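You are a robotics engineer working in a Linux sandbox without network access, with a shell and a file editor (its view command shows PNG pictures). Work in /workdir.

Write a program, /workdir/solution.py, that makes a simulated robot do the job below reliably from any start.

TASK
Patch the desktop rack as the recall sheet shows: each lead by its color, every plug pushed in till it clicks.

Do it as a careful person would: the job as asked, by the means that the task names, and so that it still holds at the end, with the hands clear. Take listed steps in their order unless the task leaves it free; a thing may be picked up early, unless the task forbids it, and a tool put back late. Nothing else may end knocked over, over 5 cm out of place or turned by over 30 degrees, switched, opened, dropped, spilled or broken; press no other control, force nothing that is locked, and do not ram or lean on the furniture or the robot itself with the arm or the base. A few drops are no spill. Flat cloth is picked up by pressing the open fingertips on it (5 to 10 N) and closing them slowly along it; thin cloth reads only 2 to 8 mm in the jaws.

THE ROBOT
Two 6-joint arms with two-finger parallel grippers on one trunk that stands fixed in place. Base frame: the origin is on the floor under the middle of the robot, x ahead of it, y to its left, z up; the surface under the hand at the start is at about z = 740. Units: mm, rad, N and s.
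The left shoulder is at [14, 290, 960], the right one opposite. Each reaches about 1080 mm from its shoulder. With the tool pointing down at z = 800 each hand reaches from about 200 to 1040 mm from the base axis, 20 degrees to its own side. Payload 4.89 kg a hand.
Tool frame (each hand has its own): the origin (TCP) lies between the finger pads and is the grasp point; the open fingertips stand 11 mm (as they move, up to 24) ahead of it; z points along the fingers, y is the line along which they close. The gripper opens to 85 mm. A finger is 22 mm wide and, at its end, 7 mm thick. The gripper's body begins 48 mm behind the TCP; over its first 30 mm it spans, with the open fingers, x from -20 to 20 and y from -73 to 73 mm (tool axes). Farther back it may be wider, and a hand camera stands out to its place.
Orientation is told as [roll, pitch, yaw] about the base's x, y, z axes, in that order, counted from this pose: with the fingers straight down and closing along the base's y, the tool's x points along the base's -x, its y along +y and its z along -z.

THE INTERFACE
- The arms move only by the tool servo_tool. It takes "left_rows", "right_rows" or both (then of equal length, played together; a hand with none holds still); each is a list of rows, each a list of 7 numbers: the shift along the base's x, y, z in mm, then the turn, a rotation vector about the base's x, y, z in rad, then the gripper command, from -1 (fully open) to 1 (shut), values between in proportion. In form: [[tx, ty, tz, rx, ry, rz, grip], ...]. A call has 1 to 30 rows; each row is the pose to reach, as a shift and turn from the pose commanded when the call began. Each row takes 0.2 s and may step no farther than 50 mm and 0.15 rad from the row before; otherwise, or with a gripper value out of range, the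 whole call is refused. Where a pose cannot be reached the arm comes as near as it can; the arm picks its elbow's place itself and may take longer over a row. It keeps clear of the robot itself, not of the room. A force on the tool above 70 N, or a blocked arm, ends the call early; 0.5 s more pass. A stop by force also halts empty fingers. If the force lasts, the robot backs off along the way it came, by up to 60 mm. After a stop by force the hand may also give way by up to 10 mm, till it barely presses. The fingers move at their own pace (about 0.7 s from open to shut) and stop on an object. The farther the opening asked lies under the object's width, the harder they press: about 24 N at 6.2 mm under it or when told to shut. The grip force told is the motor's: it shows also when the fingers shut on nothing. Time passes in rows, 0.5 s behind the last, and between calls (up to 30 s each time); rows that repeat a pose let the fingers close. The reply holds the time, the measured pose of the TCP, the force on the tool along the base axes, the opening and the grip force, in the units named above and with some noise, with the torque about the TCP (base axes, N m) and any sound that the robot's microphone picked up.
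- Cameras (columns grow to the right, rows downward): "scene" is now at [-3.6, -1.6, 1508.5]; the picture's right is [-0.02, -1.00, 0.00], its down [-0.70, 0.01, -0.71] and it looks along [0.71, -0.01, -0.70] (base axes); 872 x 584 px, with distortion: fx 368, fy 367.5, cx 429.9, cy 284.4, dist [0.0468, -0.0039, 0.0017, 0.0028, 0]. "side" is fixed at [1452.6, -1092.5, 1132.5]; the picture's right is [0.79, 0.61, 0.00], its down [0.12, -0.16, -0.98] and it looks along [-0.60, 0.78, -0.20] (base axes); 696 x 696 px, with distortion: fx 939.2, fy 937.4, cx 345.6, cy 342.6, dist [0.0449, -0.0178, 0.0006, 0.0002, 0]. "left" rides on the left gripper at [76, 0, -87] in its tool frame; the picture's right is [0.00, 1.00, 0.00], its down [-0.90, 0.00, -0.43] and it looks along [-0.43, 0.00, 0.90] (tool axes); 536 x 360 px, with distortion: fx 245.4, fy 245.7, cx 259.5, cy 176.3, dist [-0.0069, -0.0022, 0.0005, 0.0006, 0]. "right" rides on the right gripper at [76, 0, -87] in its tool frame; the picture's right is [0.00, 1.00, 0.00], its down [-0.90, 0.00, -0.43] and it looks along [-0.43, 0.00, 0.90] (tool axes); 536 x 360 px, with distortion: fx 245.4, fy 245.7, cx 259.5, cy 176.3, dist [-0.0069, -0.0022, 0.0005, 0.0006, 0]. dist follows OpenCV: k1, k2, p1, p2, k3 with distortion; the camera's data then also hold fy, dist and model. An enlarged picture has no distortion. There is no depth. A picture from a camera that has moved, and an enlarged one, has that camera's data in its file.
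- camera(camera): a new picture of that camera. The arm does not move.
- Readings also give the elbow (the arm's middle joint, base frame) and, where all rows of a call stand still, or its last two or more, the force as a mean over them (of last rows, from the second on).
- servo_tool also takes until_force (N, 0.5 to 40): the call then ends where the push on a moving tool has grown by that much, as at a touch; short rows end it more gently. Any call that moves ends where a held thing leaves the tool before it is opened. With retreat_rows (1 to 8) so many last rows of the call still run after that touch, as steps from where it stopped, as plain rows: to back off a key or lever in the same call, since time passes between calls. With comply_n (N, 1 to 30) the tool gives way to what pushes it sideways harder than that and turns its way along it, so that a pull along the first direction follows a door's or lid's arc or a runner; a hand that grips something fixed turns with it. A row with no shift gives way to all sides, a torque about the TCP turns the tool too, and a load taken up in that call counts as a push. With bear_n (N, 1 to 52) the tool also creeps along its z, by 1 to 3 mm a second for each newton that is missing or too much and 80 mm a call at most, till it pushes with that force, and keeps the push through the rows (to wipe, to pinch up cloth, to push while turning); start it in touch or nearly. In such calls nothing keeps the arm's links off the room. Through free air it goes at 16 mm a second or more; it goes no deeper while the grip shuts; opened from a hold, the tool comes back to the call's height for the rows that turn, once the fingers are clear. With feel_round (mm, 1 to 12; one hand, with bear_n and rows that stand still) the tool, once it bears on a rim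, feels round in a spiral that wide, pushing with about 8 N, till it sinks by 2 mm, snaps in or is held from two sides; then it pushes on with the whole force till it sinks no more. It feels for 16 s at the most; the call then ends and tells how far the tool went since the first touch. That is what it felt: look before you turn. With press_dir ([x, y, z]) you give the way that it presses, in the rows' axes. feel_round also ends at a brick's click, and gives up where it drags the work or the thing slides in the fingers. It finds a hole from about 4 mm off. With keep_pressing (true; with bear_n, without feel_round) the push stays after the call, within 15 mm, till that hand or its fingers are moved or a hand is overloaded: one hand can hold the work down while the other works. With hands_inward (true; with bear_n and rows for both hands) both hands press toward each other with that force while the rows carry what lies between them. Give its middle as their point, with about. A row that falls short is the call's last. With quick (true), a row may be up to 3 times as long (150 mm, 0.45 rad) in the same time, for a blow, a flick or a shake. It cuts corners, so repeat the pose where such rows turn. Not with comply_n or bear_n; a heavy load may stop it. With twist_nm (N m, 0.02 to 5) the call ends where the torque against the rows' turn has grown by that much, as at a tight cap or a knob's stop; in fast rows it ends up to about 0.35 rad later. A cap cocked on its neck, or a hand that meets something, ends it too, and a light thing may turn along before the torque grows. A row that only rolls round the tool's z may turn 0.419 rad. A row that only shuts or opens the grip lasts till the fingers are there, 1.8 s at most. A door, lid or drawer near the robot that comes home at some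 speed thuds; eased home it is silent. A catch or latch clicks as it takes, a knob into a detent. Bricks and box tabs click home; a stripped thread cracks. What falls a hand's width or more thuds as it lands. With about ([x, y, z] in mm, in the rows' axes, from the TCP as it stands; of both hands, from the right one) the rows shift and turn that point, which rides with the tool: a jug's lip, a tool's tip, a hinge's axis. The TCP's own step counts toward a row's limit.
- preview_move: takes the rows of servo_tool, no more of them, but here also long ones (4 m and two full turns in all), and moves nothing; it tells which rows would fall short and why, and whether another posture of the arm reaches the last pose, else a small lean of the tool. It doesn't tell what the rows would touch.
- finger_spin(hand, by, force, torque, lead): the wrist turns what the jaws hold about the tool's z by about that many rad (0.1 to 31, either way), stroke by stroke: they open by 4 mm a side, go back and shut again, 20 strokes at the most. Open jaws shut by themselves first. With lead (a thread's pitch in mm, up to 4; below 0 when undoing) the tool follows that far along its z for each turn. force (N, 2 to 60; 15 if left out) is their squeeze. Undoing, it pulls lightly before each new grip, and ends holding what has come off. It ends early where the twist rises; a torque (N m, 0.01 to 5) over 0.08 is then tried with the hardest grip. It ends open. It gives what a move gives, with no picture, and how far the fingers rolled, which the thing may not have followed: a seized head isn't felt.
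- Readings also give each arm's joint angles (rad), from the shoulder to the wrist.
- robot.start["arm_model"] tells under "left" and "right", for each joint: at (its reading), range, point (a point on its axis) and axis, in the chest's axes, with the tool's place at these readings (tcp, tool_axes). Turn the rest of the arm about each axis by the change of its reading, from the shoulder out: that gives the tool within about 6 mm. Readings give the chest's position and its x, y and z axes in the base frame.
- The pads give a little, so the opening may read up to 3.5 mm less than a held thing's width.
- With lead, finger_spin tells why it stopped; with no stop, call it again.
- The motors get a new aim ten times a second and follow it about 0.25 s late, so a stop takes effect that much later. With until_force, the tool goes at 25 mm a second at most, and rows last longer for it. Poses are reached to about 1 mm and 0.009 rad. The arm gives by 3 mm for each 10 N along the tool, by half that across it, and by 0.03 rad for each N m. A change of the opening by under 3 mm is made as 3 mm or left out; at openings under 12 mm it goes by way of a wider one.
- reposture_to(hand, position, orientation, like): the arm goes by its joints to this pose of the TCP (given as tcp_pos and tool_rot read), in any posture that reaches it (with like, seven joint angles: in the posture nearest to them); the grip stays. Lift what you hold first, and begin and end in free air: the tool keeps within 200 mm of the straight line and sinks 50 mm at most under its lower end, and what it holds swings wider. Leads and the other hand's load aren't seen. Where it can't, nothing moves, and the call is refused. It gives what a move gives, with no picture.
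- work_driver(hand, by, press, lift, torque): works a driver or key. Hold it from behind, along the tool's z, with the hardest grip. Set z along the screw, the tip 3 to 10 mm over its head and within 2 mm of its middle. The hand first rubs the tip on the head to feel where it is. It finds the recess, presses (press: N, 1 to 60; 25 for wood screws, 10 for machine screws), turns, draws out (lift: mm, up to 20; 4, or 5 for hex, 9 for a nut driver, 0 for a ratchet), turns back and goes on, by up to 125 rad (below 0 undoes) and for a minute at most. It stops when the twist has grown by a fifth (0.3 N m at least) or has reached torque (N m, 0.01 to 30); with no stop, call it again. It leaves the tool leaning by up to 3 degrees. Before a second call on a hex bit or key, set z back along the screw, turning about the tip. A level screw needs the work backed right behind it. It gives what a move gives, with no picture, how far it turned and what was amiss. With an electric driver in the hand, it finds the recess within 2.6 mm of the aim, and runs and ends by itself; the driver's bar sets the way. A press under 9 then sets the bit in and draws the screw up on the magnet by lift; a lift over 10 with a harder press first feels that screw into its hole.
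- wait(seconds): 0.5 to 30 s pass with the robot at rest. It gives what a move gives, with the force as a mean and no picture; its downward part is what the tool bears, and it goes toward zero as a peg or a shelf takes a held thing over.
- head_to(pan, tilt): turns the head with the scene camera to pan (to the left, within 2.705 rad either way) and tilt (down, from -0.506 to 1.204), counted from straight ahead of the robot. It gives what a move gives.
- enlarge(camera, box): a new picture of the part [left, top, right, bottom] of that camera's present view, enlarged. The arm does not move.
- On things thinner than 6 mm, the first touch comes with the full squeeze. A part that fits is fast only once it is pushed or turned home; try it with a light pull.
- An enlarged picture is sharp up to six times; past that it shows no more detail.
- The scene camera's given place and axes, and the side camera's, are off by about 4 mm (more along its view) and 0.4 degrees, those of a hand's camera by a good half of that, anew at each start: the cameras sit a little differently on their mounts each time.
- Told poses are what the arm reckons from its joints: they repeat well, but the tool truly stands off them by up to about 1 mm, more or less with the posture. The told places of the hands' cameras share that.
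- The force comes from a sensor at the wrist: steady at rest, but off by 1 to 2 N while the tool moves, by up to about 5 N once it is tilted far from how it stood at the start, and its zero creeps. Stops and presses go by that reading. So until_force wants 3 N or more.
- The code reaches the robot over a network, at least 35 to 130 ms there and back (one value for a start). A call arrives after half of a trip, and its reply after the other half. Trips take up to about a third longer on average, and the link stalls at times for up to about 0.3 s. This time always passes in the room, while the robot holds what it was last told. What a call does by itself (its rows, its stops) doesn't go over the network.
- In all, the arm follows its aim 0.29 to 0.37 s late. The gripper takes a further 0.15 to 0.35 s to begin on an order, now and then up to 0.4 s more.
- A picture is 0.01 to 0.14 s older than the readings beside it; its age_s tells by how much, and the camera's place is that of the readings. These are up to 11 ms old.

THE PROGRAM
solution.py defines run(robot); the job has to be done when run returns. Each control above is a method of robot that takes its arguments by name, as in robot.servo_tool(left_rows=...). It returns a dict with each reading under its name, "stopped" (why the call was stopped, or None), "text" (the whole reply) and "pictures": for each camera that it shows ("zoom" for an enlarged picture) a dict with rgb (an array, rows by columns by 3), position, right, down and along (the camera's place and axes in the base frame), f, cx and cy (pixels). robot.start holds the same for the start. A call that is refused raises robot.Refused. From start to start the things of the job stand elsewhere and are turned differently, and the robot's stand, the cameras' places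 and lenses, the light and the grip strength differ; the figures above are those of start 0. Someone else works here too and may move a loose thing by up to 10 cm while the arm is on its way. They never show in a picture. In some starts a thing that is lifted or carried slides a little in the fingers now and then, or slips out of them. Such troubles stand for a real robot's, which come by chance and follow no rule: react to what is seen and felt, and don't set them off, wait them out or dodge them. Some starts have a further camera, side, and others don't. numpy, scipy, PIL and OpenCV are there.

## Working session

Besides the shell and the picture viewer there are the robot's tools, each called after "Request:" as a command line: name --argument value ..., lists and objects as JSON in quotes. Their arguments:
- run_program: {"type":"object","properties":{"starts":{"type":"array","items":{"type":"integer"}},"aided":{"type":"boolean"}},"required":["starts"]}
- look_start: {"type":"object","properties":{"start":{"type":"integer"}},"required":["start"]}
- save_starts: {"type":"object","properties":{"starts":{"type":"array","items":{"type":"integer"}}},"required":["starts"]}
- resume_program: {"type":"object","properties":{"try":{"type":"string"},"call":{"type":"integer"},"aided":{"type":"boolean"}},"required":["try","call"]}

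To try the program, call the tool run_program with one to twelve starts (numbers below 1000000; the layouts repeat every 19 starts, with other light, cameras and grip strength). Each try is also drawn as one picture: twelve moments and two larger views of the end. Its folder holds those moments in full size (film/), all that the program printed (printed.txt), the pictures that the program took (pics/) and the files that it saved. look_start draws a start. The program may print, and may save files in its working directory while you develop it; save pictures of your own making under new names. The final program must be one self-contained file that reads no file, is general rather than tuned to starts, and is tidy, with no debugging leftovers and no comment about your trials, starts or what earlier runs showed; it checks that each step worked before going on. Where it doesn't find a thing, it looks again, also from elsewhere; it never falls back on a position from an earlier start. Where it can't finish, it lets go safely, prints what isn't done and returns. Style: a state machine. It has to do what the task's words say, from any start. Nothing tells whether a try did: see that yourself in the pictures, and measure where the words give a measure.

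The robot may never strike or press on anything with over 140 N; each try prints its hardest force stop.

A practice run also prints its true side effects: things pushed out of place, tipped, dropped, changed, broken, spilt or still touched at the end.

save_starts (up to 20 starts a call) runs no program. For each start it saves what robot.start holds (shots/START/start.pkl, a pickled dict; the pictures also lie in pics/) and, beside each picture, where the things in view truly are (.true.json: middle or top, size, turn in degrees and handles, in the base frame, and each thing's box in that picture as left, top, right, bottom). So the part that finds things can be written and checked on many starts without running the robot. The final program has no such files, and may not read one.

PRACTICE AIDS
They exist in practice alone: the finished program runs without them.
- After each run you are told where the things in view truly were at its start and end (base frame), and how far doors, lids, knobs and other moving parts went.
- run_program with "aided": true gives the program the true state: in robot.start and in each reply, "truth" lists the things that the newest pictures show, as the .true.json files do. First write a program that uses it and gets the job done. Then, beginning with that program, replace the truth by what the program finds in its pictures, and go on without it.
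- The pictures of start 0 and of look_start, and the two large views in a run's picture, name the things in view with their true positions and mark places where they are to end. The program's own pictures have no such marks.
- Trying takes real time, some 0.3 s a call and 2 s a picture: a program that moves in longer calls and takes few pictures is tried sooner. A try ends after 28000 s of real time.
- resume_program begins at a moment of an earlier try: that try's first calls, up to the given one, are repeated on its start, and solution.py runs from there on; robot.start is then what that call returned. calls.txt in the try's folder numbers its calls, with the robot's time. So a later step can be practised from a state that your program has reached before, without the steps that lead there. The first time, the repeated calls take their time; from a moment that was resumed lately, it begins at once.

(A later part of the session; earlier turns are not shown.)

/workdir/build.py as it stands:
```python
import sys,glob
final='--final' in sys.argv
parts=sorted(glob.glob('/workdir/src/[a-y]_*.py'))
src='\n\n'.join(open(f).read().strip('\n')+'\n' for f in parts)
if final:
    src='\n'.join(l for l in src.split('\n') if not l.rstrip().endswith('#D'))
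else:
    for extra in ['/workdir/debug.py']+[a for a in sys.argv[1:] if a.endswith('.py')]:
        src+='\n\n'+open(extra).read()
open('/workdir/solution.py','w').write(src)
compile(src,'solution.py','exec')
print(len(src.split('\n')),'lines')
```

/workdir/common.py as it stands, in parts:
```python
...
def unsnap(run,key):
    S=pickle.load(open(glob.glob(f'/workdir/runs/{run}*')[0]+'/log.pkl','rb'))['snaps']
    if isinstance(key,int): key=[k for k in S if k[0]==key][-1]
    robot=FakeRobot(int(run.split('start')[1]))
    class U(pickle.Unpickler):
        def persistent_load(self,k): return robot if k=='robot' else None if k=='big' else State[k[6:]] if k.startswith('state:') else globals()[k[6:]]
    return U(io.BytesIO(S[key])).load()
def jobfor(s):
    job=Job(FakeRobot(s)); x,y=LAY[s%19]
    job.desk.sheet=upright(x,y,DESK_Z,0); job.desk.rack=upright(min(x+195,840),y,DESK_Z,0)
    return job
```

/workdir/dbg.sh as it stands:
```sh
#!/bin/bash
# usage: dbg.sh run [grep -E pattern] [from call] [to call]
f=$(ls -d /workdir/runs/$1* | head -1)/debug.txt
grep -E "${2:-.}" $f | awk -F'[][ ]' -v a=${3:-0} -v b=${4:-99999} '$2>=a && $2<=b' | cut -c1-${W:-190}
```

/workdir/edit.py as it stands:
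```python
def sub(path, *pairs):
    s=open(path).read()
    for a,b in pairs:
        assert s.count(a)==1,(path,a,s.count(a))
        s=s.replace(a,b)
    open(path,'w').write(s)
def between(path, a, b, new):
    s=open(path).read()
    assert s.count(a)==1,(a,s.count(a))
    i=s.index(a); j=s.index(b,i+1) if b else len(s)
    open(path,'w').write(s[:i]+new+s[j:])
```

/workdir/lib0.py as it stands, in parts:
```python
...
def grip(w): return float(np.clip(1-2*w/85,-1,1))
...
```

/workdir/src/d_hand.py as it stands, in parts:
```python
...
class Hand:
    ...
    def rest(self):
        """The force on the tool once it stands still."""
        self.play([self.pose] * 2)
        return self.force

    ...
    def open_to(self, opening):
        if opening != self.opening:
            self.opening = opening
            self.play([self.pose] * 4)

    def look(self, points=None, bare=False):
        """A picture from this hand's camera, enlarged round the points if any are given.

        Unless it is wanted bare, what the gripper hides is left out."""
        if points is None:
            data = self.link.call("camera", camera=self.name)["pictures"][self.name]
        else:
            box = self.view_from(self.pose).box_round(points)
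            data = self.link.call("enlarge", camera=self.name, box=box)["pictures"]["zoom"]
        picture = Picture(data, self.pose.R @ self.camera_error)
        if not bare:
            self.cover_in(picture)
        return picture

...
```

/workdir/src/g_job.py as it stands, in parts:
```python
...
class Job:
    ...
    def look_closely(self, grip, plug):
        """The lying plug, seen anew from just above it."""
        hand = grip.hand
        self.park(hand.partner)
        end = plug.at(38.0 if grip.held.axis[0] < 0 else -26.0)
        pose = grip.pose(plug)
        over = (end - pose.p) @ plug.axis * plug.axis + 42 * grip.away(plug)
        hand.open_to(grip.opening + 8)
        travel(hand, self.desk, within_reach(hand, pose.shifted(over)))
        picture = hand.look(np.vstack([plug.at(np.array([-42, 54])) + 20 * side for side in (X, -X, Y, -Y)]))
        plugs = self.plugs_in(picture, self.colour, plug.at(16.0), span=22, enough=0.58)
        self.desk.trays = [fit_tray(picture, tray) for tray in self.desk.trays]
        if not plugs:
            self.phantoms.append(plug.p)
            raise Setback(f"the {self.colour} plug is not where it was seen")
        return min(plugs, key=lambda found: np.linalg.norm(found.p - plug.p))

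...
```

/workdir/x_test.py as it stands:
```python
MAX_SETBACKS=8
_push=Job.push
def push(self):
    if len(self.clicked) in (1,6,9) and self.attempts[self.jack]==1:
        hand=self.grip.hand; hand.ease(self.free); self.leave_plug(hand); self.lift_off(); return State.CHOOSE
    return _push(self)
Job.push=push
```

```bash
cd /workdir && for r in 017_start23 017_start21; do echo == $r; W=150 ./dbg.sh $r ' probe | felt | advance | push | regrip | closed | down |tray \(' | cut -d' ' -f1,4- | sed 's/ w 1[0-9.]*$//' ; done | head -150
```

```text
== 017_start23
[11 tray (array([221.3, 210.2,  13.2]), (np.float64(0.9445585787687691), np.float64(0.8982507267991702)))
[15 tray (array([ 227.8, -200.3,   13.8]), (np.float64(0.8427414714097036), np.float64(0.8163977180365474)))
[24 down True [ 0.3 -0.2  0.1] tips z 744.8 rim 2.86
[28 closed 12.3 31.2
[40 probe depth 8.05 F [ 0.5 -0.7  0.2] at [-0.2 -0.8]
[42 advance False from [ 0.4 -0.5  0.6] depth 16.79 F [ 3.1 -1.3 -0.7] at [-0.2 -0.6]
[43 push depth 30.57 F [22.1  1.5 -1.7] at [-0. -1.] click 1 room 4
[61 down True [-0.2 -0.  -0.3] tips z 745.1 rim 27.13
[65 closed 5.9 28.5
[74 closed 12.3 30.7
[89 probe depth 8.95 F [ 0.9 -0.5 -0.3] at [ 0.1 -1.1]
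[91 advance False from [ 0.4 -0.5 -0.3] depth 16.32 F [ 3.6  0.7 -0.2] at [ 0.1 -1. ]
[98 regrip right <d 48.2 y 0.00 depth 6.5 tilt 20.0 yaw 0.0> 21.0 2.42
[107 closed 7.7 31.0
[111 push depth 31.15 F [22.1  3.7  0.8] at [-0.3 -0.1] click 1 room 9 w 7.7
[128 down False [ 0.3  0.2 -2. ] tips z 745.07 rim 27.27
[129 closed 12.8 31.4
[141 probe depth 8.42 F [ 1.5 -1.7 -0.3] at [-0.2 -0.7]
[143 advance False from [ 1.3 -1.8 -0.7] depth 16.68 F [ 4.1  0.2 -0.9] at [-0.3 -0.5]
[144 push depth 30.92 F [22.4 -1.5 -2.6] at [-0.4 -1.3] click 1 room 5
[163 down False [-0.1 -0.2 -1.3] tips z 746.52 rim 12.7
[164 closed 12.8 30.1
[177 probe depth 8.99 F [ 0.1  0.7 -0.2] at [ 0.3 -0.5]
[179 advance False from [-0.2  0.7  0.2] depth 16.06 F [ 3.   0.3 -0.1] at [ 0.1 -0.6]
[180 push depth 30.43 F [24.6 -3.1 -1.6] at [ 0.2 -0.7] click 1 room 4
[196 down False [ 0.1 -0.1 -0.4] tips z 745.02 rim 74.92
[197 closed 12.8 31.2
[209 probe depth 8.29 F [ 0.5 -0.1  0.3] at [ 0.2 -0.4]
[211 advance False from [ 0.4 -0.1  0.6] depth 16.36 F [ 4.6  0.5 -0.8] at [-0.1 -0.4]
[212 push depth 30.95 F [21.6  4.2  0.8] at [ 0.2 -0.2] click 1 room 4
[229 down True [-0.3 -0.3 -0.4] tips z 745.28 rim 65.93
[233 closed 5.9 29.1
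[247 closed 12.8 30.7
[259 probe depth 7.85 F [ 0.1  0.1 -0.5] at [ 0.  -1.7]
[261 advance False from [ 0.2  0.3 -0.1] depth 17.0 F [ 3.4 -0.7  0.1] at [ 0.1 -1.7]
[262 push depth 29.99 F [24.7 -3.  -0.7] at [ 0.2 -2. ] click 1 room 3
[280 down False [-0.4  0.3 -0.9] tips z 744.84 rim 126.63
[281 closed 12.8 30.2
[292 probe depth 7.89 F [0.  0.  0.2] at [ 0.5 -0.8]
[294 advance False from [ 0.2 -0.3  0.2] depth 17.31 F [ 3.9  0.9 -0.2] at [ 0.5 -0.9]
[301 regrip left <d 46.8 y 0.00 depth 6.5 tilt 7.0 yaw 0.0> -0.0 0.17
[310 closed 7.7 30.4
[313 push depth 31.36 F [19.8 -1.6 -0.1] at [0.7 0.2] click 1 room 25 w 7.7
[332 down False [-0.2  0.5 -0.8] tips z 745.01 rim 80.56
[333 closed 12.8 28.7
[344 probe depth 7.56 F [ 1.4  2.7 -1.2] at [ 0.7 -0.1]
[346 advance False from [ 1.1  2.7 -1.3] depth 17.05 F [ 3.1  1.  -0.4] at [ 0.8 -0.1]
[347 push depth 30.48 F [24.9 -0.7 -0.5] at [ 0.9 -0.7] click 1 room 4
[366 down True [ 0.2 -0.1  1.9] tips z 745.16 rim 147.72
[370 closed 12.8 30.7
[382 probe depth 8.32 F [ 0.5  0.5 -0.5] at [-0.3 -1.4]
[384 advance False from [ 0.3  0.4 -0.5] depth 17.11 F [3.6 1.4 0.3] at [-0.  -1.3]
[385 push depth 31.37 F [19.7  4.5 -0.8] at [ 0.2 -2. ] click 1 room 2
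[402 down False [ 0.4 -0.1 -0.7] tips z 745.12 rim 75.92
[403 closed 6.4 3.8
[414 closed 12.8 30.6
[427 probe depth 7.54 F [ 0.9  0.7 -0.1] at [-0.5 -1. ]
[429 advance False from [ 0.7  0.9 -0.4] depth 16.44 F [ 3.2 -1.2 -0.6] at [-0.2 -1.1]
[436 regrip left <d 46.8 y 0.00 depth 6.5 tilt 7.0 yaw 0.0> -8.0 0.26
[444 closed 7.7 30.4
[447 push depth 31.14 F [21.5 -0.9 -0.9] at [ 0.4 -0.8] click 1 room 25 w 7.7
== 017_start21
[11 tray (array([218.5, 200. ,  14.7]), (np.float64(0.9361175207223456), np.float64(0.8946388575611636)))
[15 tray (array([ 213. , -206.1,   14.9]), (np.float64(0.8464488154530967), np.float64(0.80375041248401)))
[27 down True [-0.1  0.3 -0.1] tips z 744.64 rim 0.76
[31 closed 13.0 39.8
[45 probe depth 8.39 F [2.3 1.2 0.7] at [ 0. -1.]
[47 advance False from [1.7 1.4 0.4] depth 16.5 F [ 4.3  1.7 -0.6] at [ 0.4 -0.7]
[48 push depth 30.4 F [23.5  2.4 -2.8] at [ 0.4 -1.2] click 1 room 6
[65 down False [ 0.4  0.7 -0.6] tips z 744.53 rim 9.67
[66 closed 13.0 39.8
[77 probe depth 8.33 F [1.4 0.5 0.3] at [ 0.  -0.2]
[79 advance False from [0.9 0.7 0.2] depth 16.24 F [ 3.4  0.3 -0.7] at [ 0.  -0.4]
[86 regrip left <d 46.0 y 0.00 depth 6.5 tilt 0.0 yaw 0.0> -0.0 0.0
[99 closed 7.6 39.4
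[103 push depth 31.57 F [16.7 -0.7 -0.5] at [0.2 0. ] click 1 room 30 w 7.6
[119 down False [ 0.  -0.7 -2.1] tips z 745.03 rim 26.35
[120 closed 13.0 39.7
[132 probe depth 8.85 F [ 0.9 -1.6  0.7] at [-0.2 -1. ]
[134 advance False from [ 0.6 -1.9  0.8] depth 15.85 F [ 3.   0.9 -0.7] at [-0.4 -1. ]
[135 push depth 32.32 F [17.9 -1.5 -2. ] at [-0.4 -1.3] click 1 room 4
[151 down False [ 0.6 -0.3 -2.2] tips z 745.12 rim 13.46
[152 closed 13.0 39.6
[164 probe depth 8.56 F [ 0.4 -0.7  0.4] at [-0.2 -0.9]
[166 advance False from [ 0.2 -0.7  0.7] depth 16.3 F [ 3.9 -1.2 -0.9] at [-0.1 -0.8]
[167 push depth 31.84 F [17.8 -1.5 -1.8] at [ 0.1 -1. ] click 1 room 6
[183 down False [ 0.1 -0.4 -0.6] tips z 744.65 rim 73.71
[184 closed 13.0 39.5
[197 probe depth 7.76 F [ 1.2  0.7 -2.7] at [ 0.4 -0.5]
[199 advance False from [ 1.   0.8 -2.4] depth 17.28 F [ 3.6 -0.2  0.4] at [ 0.3 -0.7]
[200 push depth 30.46 F [21.3  3.6 -1.3] at [ 0.4 -1.2] click 1 room 6
[216 down False [ 0.1 -0.1 -1. ] tips z 744.48 rim 41.17
[217 closed 13.0 40.0
[231 probe depth 8.32 F [ 0.9  2.2 -0.9] at [ 0.2 -1.1]
[233 advance False from [ 0.6  2.2 -0.8] depth 16.38 F [ 2.7  1.2 -0.6] at [ 0.3 -0.9]
[234 push depth 31.02 F [20.9  4.4 -2. ] at [ 0.3 -1.4] click 1 room 5
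[250 down False [ 0.5  0.  -0.9] tips z 744.72 rim 126.74
[251 closed 13.0 39.9
[265 probe depth 8.72 F [ 0.8  1.1 -0.6] at [-0.1 -0.9]
[267 advance False from [ 0.7  0.8 -0.5] depth 16.48 F [ 2.9  0.5 -0.4] at [ 0.  -0.7]
[274 regrip left <d 46.0 y 0.00 depth 6.5 tilt 0.0 yaw 0.0> -0.0 0.0
[281 closed 7.6 39.5
[284 push depth 31.2 F [17.9  0.1 -0.6] at [-0.1  0.4] click 1 room 30 w 7.6
[302 down False [-0.   0.3 -0.8] tips z 745.03 rim 92.51
[303 closed 12.2 39.5
[316 probe depth 8.11 F [0.1 1.8 0.9] at [ 0.6 -0.9]
[318 advance False from [0.  1.7 1.1] depth 17.17 F [2.6 0.9 0.8] at [ 0.6 -0.7]
[319 push depth 30.76 F [18.3  0.1 -1.1] at [ 0.7 -1.2] click 1 room 6
[335 down True [-0.2  0.4 -0.2] tips z 744.71 rim 148.43
[339 closed 13.0 39.9
[351 probe depth 8.35 F [1.2 1.  1.3] at [ 0.4 -0.8]
[353 advance False from [1.4 1.2 1.4] depth 16.66 F [3.  1.  2.4] at [ 0.4 -0.8]
[354 push depth 30.51 F [20.2  5.5  0.6] at [ 0.1 -1.2] click 1 room 7
[370 down False [ 0.3 -0.7 -1.5] tips z 744.61 rim 32.53
[371 closed 12.2 39.4
[382 probe depth 8.49 F [ 0.1  0.3 -2.1] at [ 0.2 -0.7]
[384 advance False from [-0.6  0.5 -2. ] depth 16.76 F [ 2.9 -1.6 -0.3] at [ 0. -1.]
[391 regrip left <d 46.0 y 0.00 depth 6.5 tilt 0.0 yaw 0.0> -0.0 0.0
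[399 closed 7.6 39.5
[403 push depth 31.48 F [15.5 -1.8 -0.4] at [ 0.1 -0.3] click 1 room 29 w 7.6
```

View /workdir/runs/017_start23/film.png

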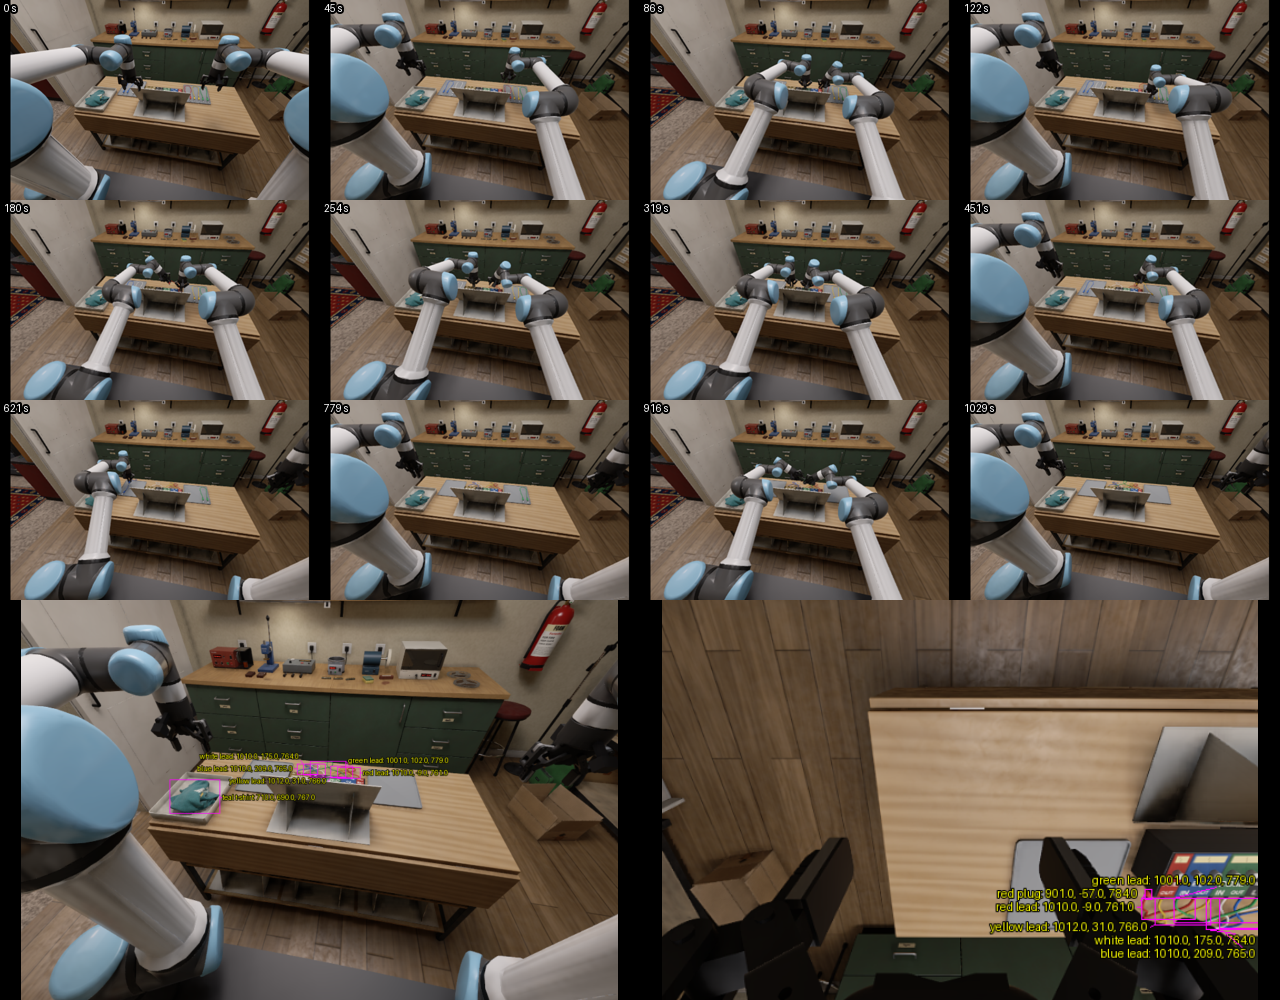

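```bash
cd /workdir && python3 - <<'E'
from edit import *
sub('src/d_hand.py',
("    def look(self, points=None, bare=False):",'''    def grasp(self):
        """Shut the fingers and wait for their squeeze to build up."""
        self.open_to(0.0)
        for _ in range(2):
            if self.link.readings[f"{self.name}_grasp_force"] < 15:
                self.rest()

    def look(self, points=None, bare=False):'''))
sub('src/g_job.py',("""        hand = grip.hand
        hand.open_to(0.0)
""","""        hand = grip.hand
        hand.grasp()
"""))
E
echo 'MAX_SETBACKS=10' > x_test.py; python3 build.py x_test.py
```

```text
1810 lines
```

Request:
run_program --starts '[20,41,24,25,26,27,28,29,30,32,33,37]'

```text
start 20: the program ran to its end; ended at 846 s after 392 calls; force stops 0; side effects: none; picture: runs/018_start20/film.png
truly, at the start (base frame, mm): red lead middle [927.0, -360.0, 748.0]; red plug middle [802.0, -381.0, 751.0], turned 90.0 degrees; red plug middle [802.0, -341.0, 751.0], turned 91.0 degrees; yellow lead middle [928.0, -436.0, 748.0]; yellow plug middle [803.0, -457.0, 751.0], turned 90.0 degrees; yellow plug middle [802.0, -417.0, 751.0], turned 90.0 degrees; green lead middle [928.0, -512.0, 748.0]; green plug middle [803.0, -533.0, 751.0], turned 90.0 degrees; green plug middle [803.0, -493.0, 751.0], turned 90.0 degrees; white lead middle [924.0, 175.0, 748.0]; white plug middle [799.0, 155.0, 751.0], turned 90.0 degrees; white plug middle [799.0, 195.0, 751.0], turned 90.0 degrees; blue lead middle [924.0, 275.0, 748.0]; blue plug middle [799.0, 255.0, 751.0], turned 90.0 degrees; blue plug middle [799.0, 295.0, 751.0], turned 90.0 degrees; recall sheet middle [624.0, -105.0, 873.0], turned 90.0 degrees
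truly, at the end (base frame, mm): red lead middle [960.0, -212.0, 764.0]; red plug middle [851.0, -153.0, 784.0], turned 90.0 degrees; red plug middle [851.0, -257.0, 784.0], turned 91.0 degrees; yellow lead middle [962.0, -171.0, 766.0]; yellow plug middle [851.0, -118.0, 784.0], turned 90.0 degrees; yellow plug middle [851.0, -222.0, 784.0], turned 90.0 degrees; green lead middle [950.0, -99.0, 777.0]; green plug middle [851.0, -13.0, 784.0], turned 90.0 degrees; green plug middle [851.0, -187.0, 784.0], turned 90.0 degrees; white lead middle [960.0, -26.0, 764.0]; white plug middle [851.0, 22.0, 784.0], turned 90.0 degrees; white plug middle [851.0, -82.0, 784.0], turned 91.0 degrees; blue lead middle [960.0, 8.0, 764.0]; blue plug middle [851.0, 57.0, 784.0], turned 90.0 degrees; blue plug middle [851.0, -47.0, 784.0], turned 91.0 degrees; teal t-shirt middle [660.0, 490.0, 767.0], its own corners (two of the hem, then the upper outer ends) [[637.0, 541.0, 748.0], [666.0, 486.0, 747.0], [598.0, 458.0, 746.0], [775.0, 534.0, 746.0]], the middle of its top edge [695.0, 445.0, 747.0], 22% lying open
[391 t841 p60] !! All plugs have clicked in as the sheet shows.
calls 392 pics 61 real s 805

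start 41: the program ran to its end; ended at 892 s after 403 calls; force stops 0; side effects: none; picture: runs/018_start41/film.png
truly, at the start (base frame, mm): red lead middle [865.0, -305.0, 748.0]; red plug middle [744.0, -345.0, 751.0], turned 99.0 degrees; red plug middle [738.0, -305.0, 751.0], turned 99.0 degrees; yellow lead middle [877.0, -381.0, 748.0]; yellow plug middle [756.0, -420.0, 751.0], turned 99.0 degrees; yellow plug middle [750.0, -380.0, 751.0], turned 99.0 degrees; green lead middle [888.0, -456.0, 748.0]; green plug middle [768.0, -495.0, 751.0], turned 99.0 degrees; green plug middle [762.0, -455.0, 751.0], turned 99.0 degrees; white lead middle [879.0, 223.0, 748.0]; white plug middle [753.0, 206.0, 751.0], turned 89.0 degrees; white plug middle [754.0, 246.0, 751.0], turned 89.0 degrees; blue lead middle [881.0, 324.0, 748.0]; blue plug middle [756.0, 306.0, 751.0], turned 89.0 degrees; blue plug middle [756.0, 346.0, 751.0], turned 89.0 degrees; recall sheet middle [575.0, -50.0, 873.0], turned 90.0 degrees
truly, at the end (base frame, mm): red lead middle [905.0, -162.0, 764.0]; red plug middle [799.0, -103.0, 784.0], turned 90.0 degrees; red plug middle [800.0, -207.0, 784.0], turned 91.0 degrees; yellow lead middle [910.0, -121.0, 767.0]; yellow plug middle [799.0, -68.0, 784.0], turned 90.0 degrees; yellow plug middle [799.0, -172.0, 784.0], turned 90.0 degrees; green lead middle [900.0, -49.0, 777.0]; green plug middle [799.0, 38.0, 784.0], turned 90.0 degrees; green plug middle [799.0, -137.0, 784.0], turned 90.0 degrees; white lead middle [909.0, 23.0, 764.0]; white plug middle [799.0, 72.0, 784.0], turned 90.0 degrees; white plug middle [799.0, -32.0, 784.0], turned 91.0 degrees; blue lead middle [909.0, 58.0, 765.0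]; blue plug middle [799.0, 107.0, 784.0], turned 90.0 degrees; blue plug middle [799.0, 3.0, 784.0], turned 90.0 degrees; teal t-shirt middle [610.0, 540.0, 767.0], its own corners (two of the hem, then the upper outer ends) [[587.0, 591.0, 748.0], [616.0, 536.0, 747.0], [548.0, 508.0, 746.0], [725.0, 584.0, 746.0]], the middle of its top edge [645.0, 495.0, 747.0], 22% lying open
[402 t888 p62] !! All plugs have clicked in as the sheet shows.
calls 403 pics 63 real s 876

start 24: the program ran to its end; ended at 870 s after 384 calls; force stops 0; side effects: none; picture: runs/018_start24/film.png
truly, at the start (base frame, mm): red lead middle [813.0, -203.0, 748.0]; red plug middle [689.0, -225.0, 751.0], turned 91.0 degrees; red plug middle [688.0, -185.0, 751.0], turned 91.0 degrees; yellow lead middle [815.0, -280.0, 748.0]; yellow plug middle [690.0, -301.0, 751.0], turned 91.0 degrees; yellow plug middle [689.0, -261.0, 751.0], turned 91.0 degrees; green lead middle [816.0, -356.0, 748.0]; green plug middle [691.0, -377.0, 751.0], turned 91.0 degrees; green plug middle [691.0, -337.0, 751.0], turned 91.0 degrees; white lead middle [824.0, 325.0, 748.0]; white plug middle [699.0, 305.0, 751.0], turned 90.0 degrees; white plug middle [699.0, 345.0, 751.0], turned 90.0 degrees; blue lead middle [824.0, 425.0, 748.0]; blue plug middle [699.0, 405.0, 751.0], turned 90.0 degrees; blue plug middle [699.0, 445.0, 751.0], turned 90.0 degrees; recall sheet middle [525.0, 50.0, 873.0], turned 90.0 degrees
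truly, at the end (base frame, mm): red lead middle [863.0, -67.0, 765.0]; red plug middle [758.0, -1.0, 784.0], turned 88.0 degrees; red plug middle [755.0, -105.0, 784.0], turned 89.0 degrees; yellow lead middle [868.0, -25.0, 767.0]; yellow plug middle [760.0, 34.0, 784.0], turned 88.0 degrees; yellow plug middle [756.0, -70.0, 784.0], turned 88.0 degrees; green lead middle [859.0, 49.0, 779.0]; green plug middle [763.0, 139.0, 784.0], turned 88.0 degrees; green plug middle [757.0, -35.0, 784.0], turned 88.0 degrees; white lead middle [870.0, 128.0, 765.0]; white plug middle [764.0, 174.0, 784.0], turned 88.0 degrees; white plug middle [761.0, 70.0, 784.0], turned 89.0 degrees; blue lead middle [871.0, 161.0, 766.0]; blue plug middle [765.0, 209.0, 784.0], turned 88.0 degrees; blue plug middle [762.0, 105.0, 784.0], turned 88.0 degrees; teal t-shirt middle [560.0, 640.0, 767.0], its own corners (two of the hem, then the upper outer ends) [[537.0, 691.0, 748.0], [566.0, 636.0, 747.0], [498.0, 608.0, 746.0], [675.0, 684.0, 746.0]], the middle of its top edge [595.0, 595.0, 747.0], 22% lying open
[383 t867 p60] !! All plugs have clicked in as the sheet shows.
calls 384 pics 61 real s 854

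start 25: the program ran to its end; ended at 848 s after 381 calls; force stops 0; side effects: none; picture: runs/018_start25/film.png
truly, at the start (base frame, mm): red lead middle [924.0, -299.0, 748.0]; red plug middle [799.0, -319.0, 751.0], turned 90.0 degrees; red plug middle [799.0, -279.0, 751.0], turned 90.0 degrees; yellow lead middle [924.0, -375.0, 748.0]; yellow plug middle [799.0, -395.0, 751.0], turned 90.0 degrees; yellow plug middle [799.0, -355.0, 751.0], turned 90.0 degrees; green lead middle [924.0, -451.0, 748.0]; green plug middle [799.0, -471.0, 751.0], turned 90.0 degrees; green plug middle [799.0, -431.0, 751.0], turned 90.0 degrees; white lead middle [924.0, 225.0, 748.0]; white plug middle [799.0, 205.0, 751.0], turned 90.0 degrees; white plug middle [799.0, 245.0, 751.0], turned 90.0 degrees; blue lead middle [924.0, 325.0, 748.0]; blue plug middle [799.0, 305.0, 751.0], turned 90.0 degrees; blue plug middle [799.0, 345.0, 751.0], turned 90.0 degrees; recall sheet middle [625.0, -50.0, 873.0], turned 90.0 degrees
truly, at the end (base frame, mm): red lead middle [959.0, -161.0, 764.0]; red plug middle [850.0, -103.0, 784.0], turned 90.0 degrees; red plug middle [851.0, -207.0, 784.0], turned 91.0 degrees; yellow lead middle [961.0, -121.0, 767.0]; yellow plug middle [850.0, -68.0, 784.0], turned 90.0 degrees; yellow plug middle [851.0, -172.0, 784.0], turned 90.0 degrees; green lead middle [950.0, -49.0, 777.0]; green plug middle [850.0, 38.0, 784.0], turned 90.0 degrees; green plug middle [850.0, -137.0, 784.0], turned 90.0 degrees; white lead middle [960.0, 25.0, 765.0]; white plug middle [850.0, 72.0, 784.0], turned 90.0 degrees; white plug middle [850.0, -32.0, 784.0], turned 91.0 degrees; blue lead middle [960.0, 58.0, 765.0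]; blue plug middle [850.0, 108.0, 784.0], turned 90.0 degrees; blue plug middle [850.0, 3.0, 784.0], turned 91.0 degrees; teal t-shirt middle [660.0, 540.0, 767.0], its own corners (two of the hem, then the upper outer ends) [[637.0, 591.0, 748.0], [666.0, 536.0, 747.0], [598.0, 508.0, 746.0], [775.0, 584.0, 746.0]], the middle of its top edge [695.0, 495.0, 747.0], 22% lying open
[380 t844 p60] !! All plugs have clicked in as the sheet shows.
calls 381 pics 61 real s 809

start 26: the program ran to its end; ended at 877 s after 392 calls; force stops 0; side effects: none; picture: runs/018_start26/film.png
truly, at the start (base frame, mm): red lead middle [870.0, -308.0, 748.0]; red plug middle [745.0, -326.0, 751.0], turned 89.0 degrees; red plug middle [746.0, -286.0, 751.0], turned 89.0 degrees; yellow lead middle [869.0, -385.0, 748.0]; yellow plug middle [744.0, -402.0, 751.0], turned 89.0 degrees; yellow plug middle [744.0, -362.0, 751.0], turned 89.0 degrees; green lead middle [867.0, -461.0, 748.0]; green plug middle [742.0, -478.0, 751.0], turned 89.0 degrees; green plug middle [743.0, -438.0, 751.0], turned 89.0 degrees; white lead middle [874.0, 225.0, 748.0]; white plug middle [749.0, 205.0, 751.0], turned 90.0 degrees; white plug middle [749.0, 245.0, 751.0], turned 90.0 degrees; blue lead middle [874.0, 325.0, 748.0]; blue plug middle [749.0, 305.0, 751.0], turned 90.0 degrees; blue plug middle [749.0, 345.0, 751.0], turned 90.0 degrees; recall sheet middle [575.0, -50.0, 873.0], turned 90.0 degrees
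truly, at the end (base frame, mm): red lead middle [926.0, -165.0, 766.0]; red plug middle [820.0, -99.0, 784.0], turned 89.0 degrees; red plug middle [819.0, -204.0, 784.0], turned 90.0 degrees; yellow lead middle [928.0, -124.0, 768.0]; yellow plug middle [820.0, -64.0, 784.0], turned 89.0 degrees; yellow plug middle [819.0, -169.0, 784.0], turned 90.0 degrees; green lead middle [919.0, -48.0, 779.0]; green plug middle [822.0, 41.0, 784.0], turned 89.0 degrees; green plug middle [820.0, -134.0, 784.0], turned 90.0 degrees; white lead middle [928.0, 33.0, 765.0]; white plug middle [822.0, 76.0, 784.0], turned 89.0 degrees; white plug middle [821.0, -29.0, 784.0], turned 90.0 degrees; blue lead middle [932.0, 63.0, 771.0]; blue plug middle [822.0, 111.0, 784.0], turned 89.0 degrees; blue plug middle [821.0, 6.0, 784.0], turned 90.0 degrees; teal t-shirt middle [610.0, 540.0, 767.0], its own corners (two of the hem, then the upper outer ends) [[587.0, 591.0, 748.0], [616.0, 536.0, 747.0], [548.0, 508.0, 746.0], [725.0, 584.0, 746.0]], the middle of its top edge [645.0, 495.0, 747.0], 22% lying open
[391 t873 p60] !! All plugs have clicked in as the sheet shows.
calls 392 pics 61 real s 832

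start 27: the program ran to its end; ended at 884 s after 403 calls; force stops 0; side effects: none; picture: runs/018_start27/film.png
truly, at the start (base frame, mm): red lead middle [977.0, -259.0, 748.0]; red plug middle [852.0, -276.0, 751.0], turned 89.0 degrees; red plug middle [853.0, -236.0, 751.0], turned 89.0 degrees; yellow lead middle [975.0, -335.0, 748.0]; yellow plug middle [850.0, -352.0, 751.0], turned 89.0 degrees; yellow plug middle [851.0, -312.0, 751.0], turned 89.0 degrees; green lead middle [973.0, -411.0, 748.0]; green plug middle [848.0, -428.0, 751.0], turned 89.0 degrees; green plug middle [849.0, -388.0, 751.0], turned 89.0 degrees; white lead middle [974.0, 275.0, 748.0]; white plug middle [849.0, 255.0, 751.0], turned 90.0 degrees; white plug middle [849.0, 295.0, 751.0], turned 90.0 degrees; blue lead middle [974.0, 375.0, 748.0]; blue plug middle [849.0, 355.0, 751.0], turned 90.0 degrees; blue plug middle [849.0, 395.0, 751.0], turned 90.0 degrees; recall sheet middle [675.0, 0.0, 873.0], turned 90.0 degrees
truly, at the end (base frame, mm): red lead middle [1010.0, -108.0, 764.0]; red plug middle [901.0, -52.0, 784.0], turned 90.0 degrees; red plug middle [901.0, -157.0, 784.0], turned 90.0 degrees; yellow lead middle [1012.0, -69.0, 766.0]; yellow plug middle [901.0, -18.0, 784.0], turned 90.0 degrees; yellow plug middle [901.0, -122.0, 784.0], turned 90.0 degrees; green lead middle [1000.0, 2.0, 781.0]; green plug middle [901.0, 88.0, 784.0], turned -90.0 degrees; green plug middle [901.0, -87.0, 784.0], turned 90.0 degrees; white lead middle [1010.0, 72.0, 764.0]; white plug middle [901.0, 122.0, 784.0], turned 90.0 degrees; white plug middle [901.0, 18.0, 784.0], turned 91.0 degrees; blue lead middle [1010.0, 110.0, 764.0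]; blue plug middle [900.0, 158.0, 784.0], turned 90.0 degrees; blue plug middle [901.0, 53.0, 784.0], turned 91.0 degrees; teal t-shirt middle [710.0, 590.0, 767.0], its own corners (two of the hem, then the upper outer ends) [[687.0, 641.0, 748.0], [716.0, 586.0, 747.0], [648.0, 558.0, 746.0], [825.0, 634.0, 746.0]], the middle of its top edge [745.0, 545.0, 747.0], 22% lying open
[402 t880 p61] !! All plugs have clicked in as the sheet shows.
calls 403 pics 62 real s 857

start 28: the program ran to its end; ended at 853 s after 377 calls; force stops 0; side effects: none; picture: runs/018_start28/film.png
truly, at the start (base frame, mm): red lead middle [871.0, -311.0, 748.0]; red plug middle [745.0, -326.0, 751.0], turned 88.0 degrees; red plug middle [747.0, -286.0, 751.0], turned 88.0 degrees; yellow lead middle [868.0, -387.0, 748.0]; yellow plug middle [742.0, -402.0, 751.0], turned 88.0 degrees; yellow plug middle [744.0, -362.0, 751.0], turned 88.0 degrees; green lead middle [865.0, -463.0, 748.0]; green plug middle [739.0, -478.0, 751.0], turned 88.0 degrees; green plug middle [741.0, -438.0, 751.0], turned 88.0 degrees; white lead middle [874.0, 225.0, 748.0]; white plug middle [749.0, 205.0, 751.0], turned 90.0 degrees; white plug middle [749.0, 245.0, 751.0], turned 90.0 degrees; blue lead middle [874.0, 325.0, 748.0]; blue plug middle [749.0, 305.0, 751.0], turned 90.0 degrees; blue plug middle [749.0, 345.0, 751.0], turned 90.0 degrees; recall sheet middle [575.0, -50.0, 873.0], turned 90.0 degrees
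truly, at the end (base frame, mm): red lead middle [909.0, -163.0, 765.0]; red plug middle [801.0, -103.0, 784.0], turned 89.0 degrees; red plug middle [800.0, -208.0, 784.0], turned 90.0 degrees; yellow lead middle [911.0, -123.0, 767.0]; yellow plug middle [801.0, -68.0, 784.0], turned 89.0 degrees; yellow plug middle [800.0, -173.0, 784.0], turned 90.0 degrees; green lead middle [900.0, -50.0, 778.0]; green plug middle [801.0, 37.0, 784.0], turned 90.0 degrees; green plug middle [800.0, -138.0, 784.0], turned 90.0 degrees; white lead middle [910.0, 24.0, 764.0]; white plug middle [801.0, 72.0, 784.0], turned 89.0 degrees; white plug middle [801.0, -33.0, 784.0], turned 90.0 degrees; blue lead middle [910.0, 59.0, 765.0]; blue plug middle [801.0, 107.0, 784.0], turned 90.0 degrees; blue plug middle [801.0, 2.0, 784.0], turned 90.0 degrees; teal t-shirt middle [610.0, 540.0, 767.0], its own corners (two of the hem, then the upper outer ends) [[587.0, 591.0, 748.0], [616.0, 536.0, 747.0], [548.0, 508.0, 746.0], [725.0, 584.0, 746.0]], the middle of its top edge [645.0, 495.0, 747.0], 22% lying open
[376 t848 p60] !! All plugs have clicked in as the sheet shows.
calls 377 pics 61 real s 847

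start 29: the program ran to its end; ended at 897 s after 412 calls; force stops 0; side effects: none; picture: runs/018_start29/film.png
truly, at the start (base frame, mm): red lead middle [972.0, -199.0, 748.0]; red plug middle [848.0, -224.0, 751.0], turned 92.0 degrees; red plug middle [847.0, -184.0, 751.0], turned 92.0 degrees; yellow lead middle [975.0, -275.0, 748.0]; yellow plug middle [851.0, -300.0, 751.0], turned 92.0 degrees; yellow plug middle [849.0, -260.0, 751.0], turned 92.0 degrees; green lead middle [978.0, -351.0, 748.0]; green plug middle [854.0, -376.0, 751.0], turned 92.0 degrees; green plug middle [852.0, -336.0, 751.0], turned 92.0 degrees; white lead middle [972.0, 323.0, 748.0]; white plug middle [847.0, 304.0, 751.0], turned 90.0 degrees; white plug middle [847.0, 344.0, 751.0], turned 90.0 degrees; blue lead middle [973.0, 424.0, 748.0]; blue plug middle [848.0, 404.0, 751.0], turned 90.0 degrees; blue plug middle [848.0, 444.0, 751.0], turned 90.0 degrees; recall sheet middle [675.0, 50.0, 873.0], turned 90.0 degrees
truly, at the end (base frame, mm): red lead middle [1010.0, -59.0, 763.0]; red plug middle [901.0, -3.0, 784.0], turned 90.0 degrees; red plug middle [901.0, -107.0, 784.0], turned 90.0 degrees; yellow lead middle [1012.0, -20.0, 766.0]; yellow plug middle [901.0, 32.0, 784.0], turned 89.0 degrees; yellow plug middle [901.0, -72.0, 784.0], turned 90.0 degrees; green lead middle [1000.0, 52.0, 780.0]; green plug middle [901.0, 138.0, 784.0], turned -89.0 degrees; green plug middle [901.0, -37.0, 784.0], turned 90.0 degrees; white lead middle [1011.0, 124.0, 764.0]; white plug middle [901.0, 172.0, 784.0], turned 90.0 degrees; white plug middle [901.0, 68.0, 784.0], turned 91.0 degrees; blue lead middle [1011.0, 160.0, 765.0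]; blue plug middle [901.0, 207.0, 784.0], turned 90.0 degrees; blue plug middle [901.0, 103.0, 784.0], turned 90.0 degrees; teal t-shirt middle [710.0, 640.0, 767.0], its own corners (two of the hem, then the upper outer ends) [[687.0, 691.0, 748.0], [716.0, 636.0, 747.0], [648.0, 608.0, 746.0], [825.0, 684.0, 746.0]], the middle of its top edge [745.0, 595.0, 747.0], 22% lying open
[411 t893 p62] !! All plugs have clicked in as the sheet shows.
calls 412 pics 63 real s 872

start 30: the program ran to its end; ended at 882 s after 390 calls; force stops 0; side effects: none; picture: runs/018_start30/film.png
truly, at the start (base frame, mm): red lead middle [917.0, -192.0, 748.0]; red plug middle [794.0, -220.0, 751.0], turned 93.0 degrees; red plug middle [791.0, -180.0, 751.0], turned 94.0 degrees; yellow lead middle [922.0, -268.0, 748.0]; yellow plug middle [798.0, -295.0, 751.0], turned 93.0 degrees; yellow plug middle [796.0, -256.0, 751.0], turned 93.0 degrees; green lead middle [926.0, -344.0, 748.0]; green plug middle [803.0, -371.0, 751.0], turned 93.0 degrees; green plug middle [801.0, -331.0, 751.0], turned 93.0 degrees; white lead middle [924.0, 325.0, 748.0]; white plug middle [799.0, 305.0, 751.0], turned 90.0 degrees; white plug middle [799.0, 345.0, 751.0], turned 90.0 degrees; blue lead middle [924.0, 425.0, 748.0]; blue plug middle [799.0, 405.0, 751.0], turned 90.0 degrees; blue plug middle [799.0, 445.0, 751.0], turned 90.0 degrees; recall sheet middle [625.0, 50.0, 873.0], turned 90.0 degrees
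truly, at the end (base frame, mm): red lead middle [966.0, -55.0, 765.0]; red plug middle [860.0, 4.0, 784.0], turned 90.0 degrees; red plug middle [861.0, -100.0, 784.0], turned 91.0 degrees; yellow lead middle [970.0, -14.0, 767.0]; yellow plug middle [860.0, 40.0, 784.0], turned 90.0 degrees; yellow plug middle [860.0, -65.0, 784.0], turned 91.0 degrees; green lead middle [959.0, 59.0, 780.0]; green plug middle [859.0, 145.0, 784.0], turned -90.0 degrees; green plug middle [860.0, -30.0, 784.0], turned 91.0 degrees; white lead middle [968.0, 134.0, 765.0]; white plug middle [859.0, 180.0, 784.0], turned 90.0 degrees; white plug middle [859.0, 75.0, 784.0], turned 91.0 degrees; blue lead middle [967.0, 169.0, 765.0]; blue plug middle [858.0, 215.0, 784.0], turned 90.0 degrees; blue plug middle [859.0, 110.0, 784.0], turned 91.0 degrees; teal t-shirt middle [660.0, 640.0, 767.0], its own corners (two of the hem, then the upper outer ends) [[637.0, 691.0, 748.0], [666.0, 636.0, 747.0], [598.0, 608.0, 746.0], [775.0, 684.0, 746.0]], the middle of its top edge [695.0, 595.0, 747.0], 22% lying open
[389 t878 p61] !! All plugs have clicked in as the sheet shows.
calls 390 pics 62 real s 866

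start 32: the program ran to its end; ended at 925 s after 428 calls; force stops 0; side effects: none; picture: runs/018_start32/film.png
truly, at the start (base frame, mm): red lead middle [876.0, -161.0, 748.0]; red plug middle [752.0, -186.0, 751.0], turned 92.0 degrees; red plug middle [751.0, -146.0, 751.0], turned 92.0 degrees; yellow lead middle [880.0, -237.0, 748.0]; yellow plug middle [755.0, -262.0, 751.0], turned 92.0 degrees; yellow plug middle [754.0, -222.0, 751.0], turned 92.0 degrees; green lead middle [883.0, -313.0, 748.0]; green plug middle [759.0, -338.0, 751.0], turned 92.0 degrees; green plug middle [757.0, -298.0, 751.0], turned 92.0 degrees; white lead middle [864.0, 377.0, 748.0]; white plug middle [739.0, 357.0, 751.0], turned 90.0 degrees; white plug middle [739.0, 397.0, 751.0], turned 90.0 degrees; blue lead middle [864.0, 478.0, 748.0]; blue plug middle [739.0, 457.0, 751.0], turned 90.0 degrees; blue plug middle [739.0, 497.0, 751.0], turned 90.0 degrees; recall sheet middle [575.0, 100.0, 873.0], turned 90.0 degrees
truly, at the end (base frame, mm): red lead middle [910.0, -10.0, 764.0]; red plug middle [801.0, 48.0, 784.0], turned 90.0 degrees; red plug middle [801.0, -57.0, 784.0], turned 91.0 degrees; yellow lead middle [912.0, 30.0, 766.0]; yellow plug middle [801.0, 83.0, 784.0], turned 90.0 degrees; yellow plug middle [801.0, -22.0, 784.0], turned 91.0 degrees; green lead middle [902.0, 103.0, 779.0]; green plug middle [800.0, 188.0, 784.0], turned -94.0 degrees; green plug middle [801.0, 13.0, 784.0], turned 90.0 degrees; white lead middle [909.0, 178.0, 765.0]; white plug middle [800.0, 223.0, 784.0], turned 90.0 degrees; white plug middle [801.0, 118.0, 784.0], turned 91.0 degrees; blue lead middle [909.0, 212.0, 765.0]; blue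 plug middle [800.0, 258.0, 784.0], turned 90.0 degrees; blue plug middle [801.0, 153.0, 784.0], turned 90.0 degrees; teal t-shirt middle [610.0, 690.0, 767.0], its own corners (two of the hem, then the upper outer ends) [[587.0, 741.0, 748.0], [616.0, 686.0, 747.0], [548.0, 658.0, 746.0], [725.0, 734.0, 746.0]], the middle of its top edge [645.0, 645.0, 747.0], 22% lying open
[427 t922 p61] !! All plugs have clicked in as the sheet shows.
calls 428 pics 62 real s 899

start 33: the program ran to its end; ended at 842 s after 399 calls; force stops 0; side effects: none; picture: runs/018_start33/film.png
truly, at the start (base frame, mm): red lead middle [813.0, -298.0, 748.0]; red plug middle [689.0, -326.0, 751.0], turned 93.0 degrees; red plug middle [687.0, -286.0, 751.0], turned 94.0 degrees; yellow lead middle [818.0, -374.0, 748.0]; yellow plug middle [694.0, -402.0, 751.0], turned 94.0 degrees; yellow plug middle [692.0, -362.0, 751.0], turned 94.0 degrees; green lead middle [822.0, -450.0, 748.0]; green plug middle [699.0, -478.0, 751.0], turned 93.0 degrees; green plug middle [696.0, -438.0, 751.0], turned 94.0 degrees; white lead middle [824.0, 225.0, 748.0]; white plug middle [699.0, 205.0, 751.0], turned 90.0 degrees; white plug middle [699.0, 245.0, 751.0], turned 90.0 degrees; blue lead middle [824.0, 325.0, 748.0]; blue plug middle [699.0, 305.0, 751.0], turned 90.0 degrees; blue plug middle [699.0, 345.0, 751.0], turned 90.0 degrees; recall sheet middle [525.0, -50.0, 873.0], turned 90.0 degrees
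truly, at the end (base frame, mm): red lead middle [868.0, -164.0, 766.0]; red plug middle [761.0, -101.0, 784.0], turned 91.0 degrees; red plug middle [765.0, -205.0, 784.0], turned 92.0 degrees; yellow lead middle [871.0, -121.0, 768.0]; yellow plug middle [760.0, -66.0, 784.0], turned 91.0 degrees; yellow plug middle [763.0, -170.0, 784.0], turned 92.0 degrees; green lead middle [857.0, -46.0, 777.0]; green plug middle [757.0, 39.0, 784.0], turned 92.0 degrees; green plug middle [762.0, -135.0, 784.0], turned 92.0 degrees; white lead middle [865.0, 34.0, 765.0]; white plug middle [756.0, 74.0, 784.0], turned 91.0 degrees; white plug middle [759.0, -30.0, 784.0], turned 92.0 degrees; blue lead middle [868.0, 63.0, 770.0]; blue plug middle [755.0, 109.0, 784.0], turned 91.0 degrees; blue plug middle [758.0, 4.0, 784.0], turned 92.0 degrees; teal t-shirt middle [560.0, 540.0, 767.0], its own corners (two of the hem, then the upper outer ends) [[537.0, 591.0, 748.0], [566.0, 536.0, 747.0], [498.0, 508.0, 746.0], [675.0, 584.0, 746.0]], the middle of its top edge [595.0, 495.0, 747.0], 22% lying open
[398 t837 p60] !! All plugs have clicked in as the sheet shows.
calls 399 pics 61 real s 853

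start 37: the program ran to its end; ended at 946 s after 438 calls; force stops 0; side effects: none; picture: runs/018_start37/film.png
truly, at the start (base frame, mm): red lead middle [974.0, -149.0, 748.0]; red plug middle [849.0, -169.0, 751.0], turned 90.0 degrees; red plug middle [849.0, -129.0, 751.0], turned 90.0 degrees; yellow lead middle [974.0, -225.0, 748.0]; yellow plug middle [849.0, -245.0, 751.0], turned 90.0 degrees; yellow plug middle [849.0, -205.0, 751.0], turned 90.0 degrees; green lead middle [974.0, -301.0, 748.0]; green plug middle [849.0, -321.0, 751.0], turned 90.0 degrees; green plug middle [849.0, -281.0, 751.0], turned 90.0 degrees; white lead middle [974.0, 375.0, 748.0]; white plug middle [849.0, 355.0, 751.0], turned 90.0 degrees; white plug middle [849.0, 395.0, 751.0], turned 90.0 degrees; blue lead middle [974.0, 475.0, 748.0]; blue plug middle [849.0, 455.0, 751.0], turned 90.0 degrees; blue plug middle [849.0, 495.0, 751.0], turned 90.0 degrees; recall sheet middle [675.0, 100.0, 873.0], turned 90.0 degrees
truly, at the end (base frame, mm): red lead middle [1010.0, -9.0, 762.0]; red plug middle [901.0, 48.0, 784.0], turned 89.0 degrees; red plug middle [901.0, -57.0, 784.0], turned 90.0 degrees; yellow lead middle [1012.0, 30.0, 765.0]; yellow plug middle [901.0, 83.0, 784.0], turned 89.0 degrees; yellow plug middle [901.0, -22.0, 784.0], turned 90.0 degrees; green lead middle [1000.0, 102.0, 780.0]; green plug middle [901.0, 188.0, 784.0], turned -90.0 degrees; green plug middle [901.0, 13.0, 784.0], turned 90.0 degrees; white lead middle [1011.0, 174.0, 765.0]; white plug middle [901.0, 222.0, 784.0], turned 90.0 degrees; white plug middle [901.0, 118.0, 784.0], turned 91.0 degrees; blue lead middle [1011.0, 209.0, 765.0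]; blue plug middle [901.0, 258.0, 784.0], turned 90.0 degrees; blue plug middle [901.0, 153.0, 784.0], turned 90.0 degrees; teal t-shirt middle [710.0, 690.0, 767.0], its own corners (two of the hem, then the upper outer ends) [[687.0, 741.0, 748.0], [716.0, 686.0, 747.0], [648.0, 658.0, 746.0], [825.0, 734.0, 746.0]], the middle of its top edge [745.0, 645.0, 747.0], 22% lying open
[437 t941 p63] !! All plugs have clicked in as the sheet shows.
calls 438 pics 64 real s 882
```

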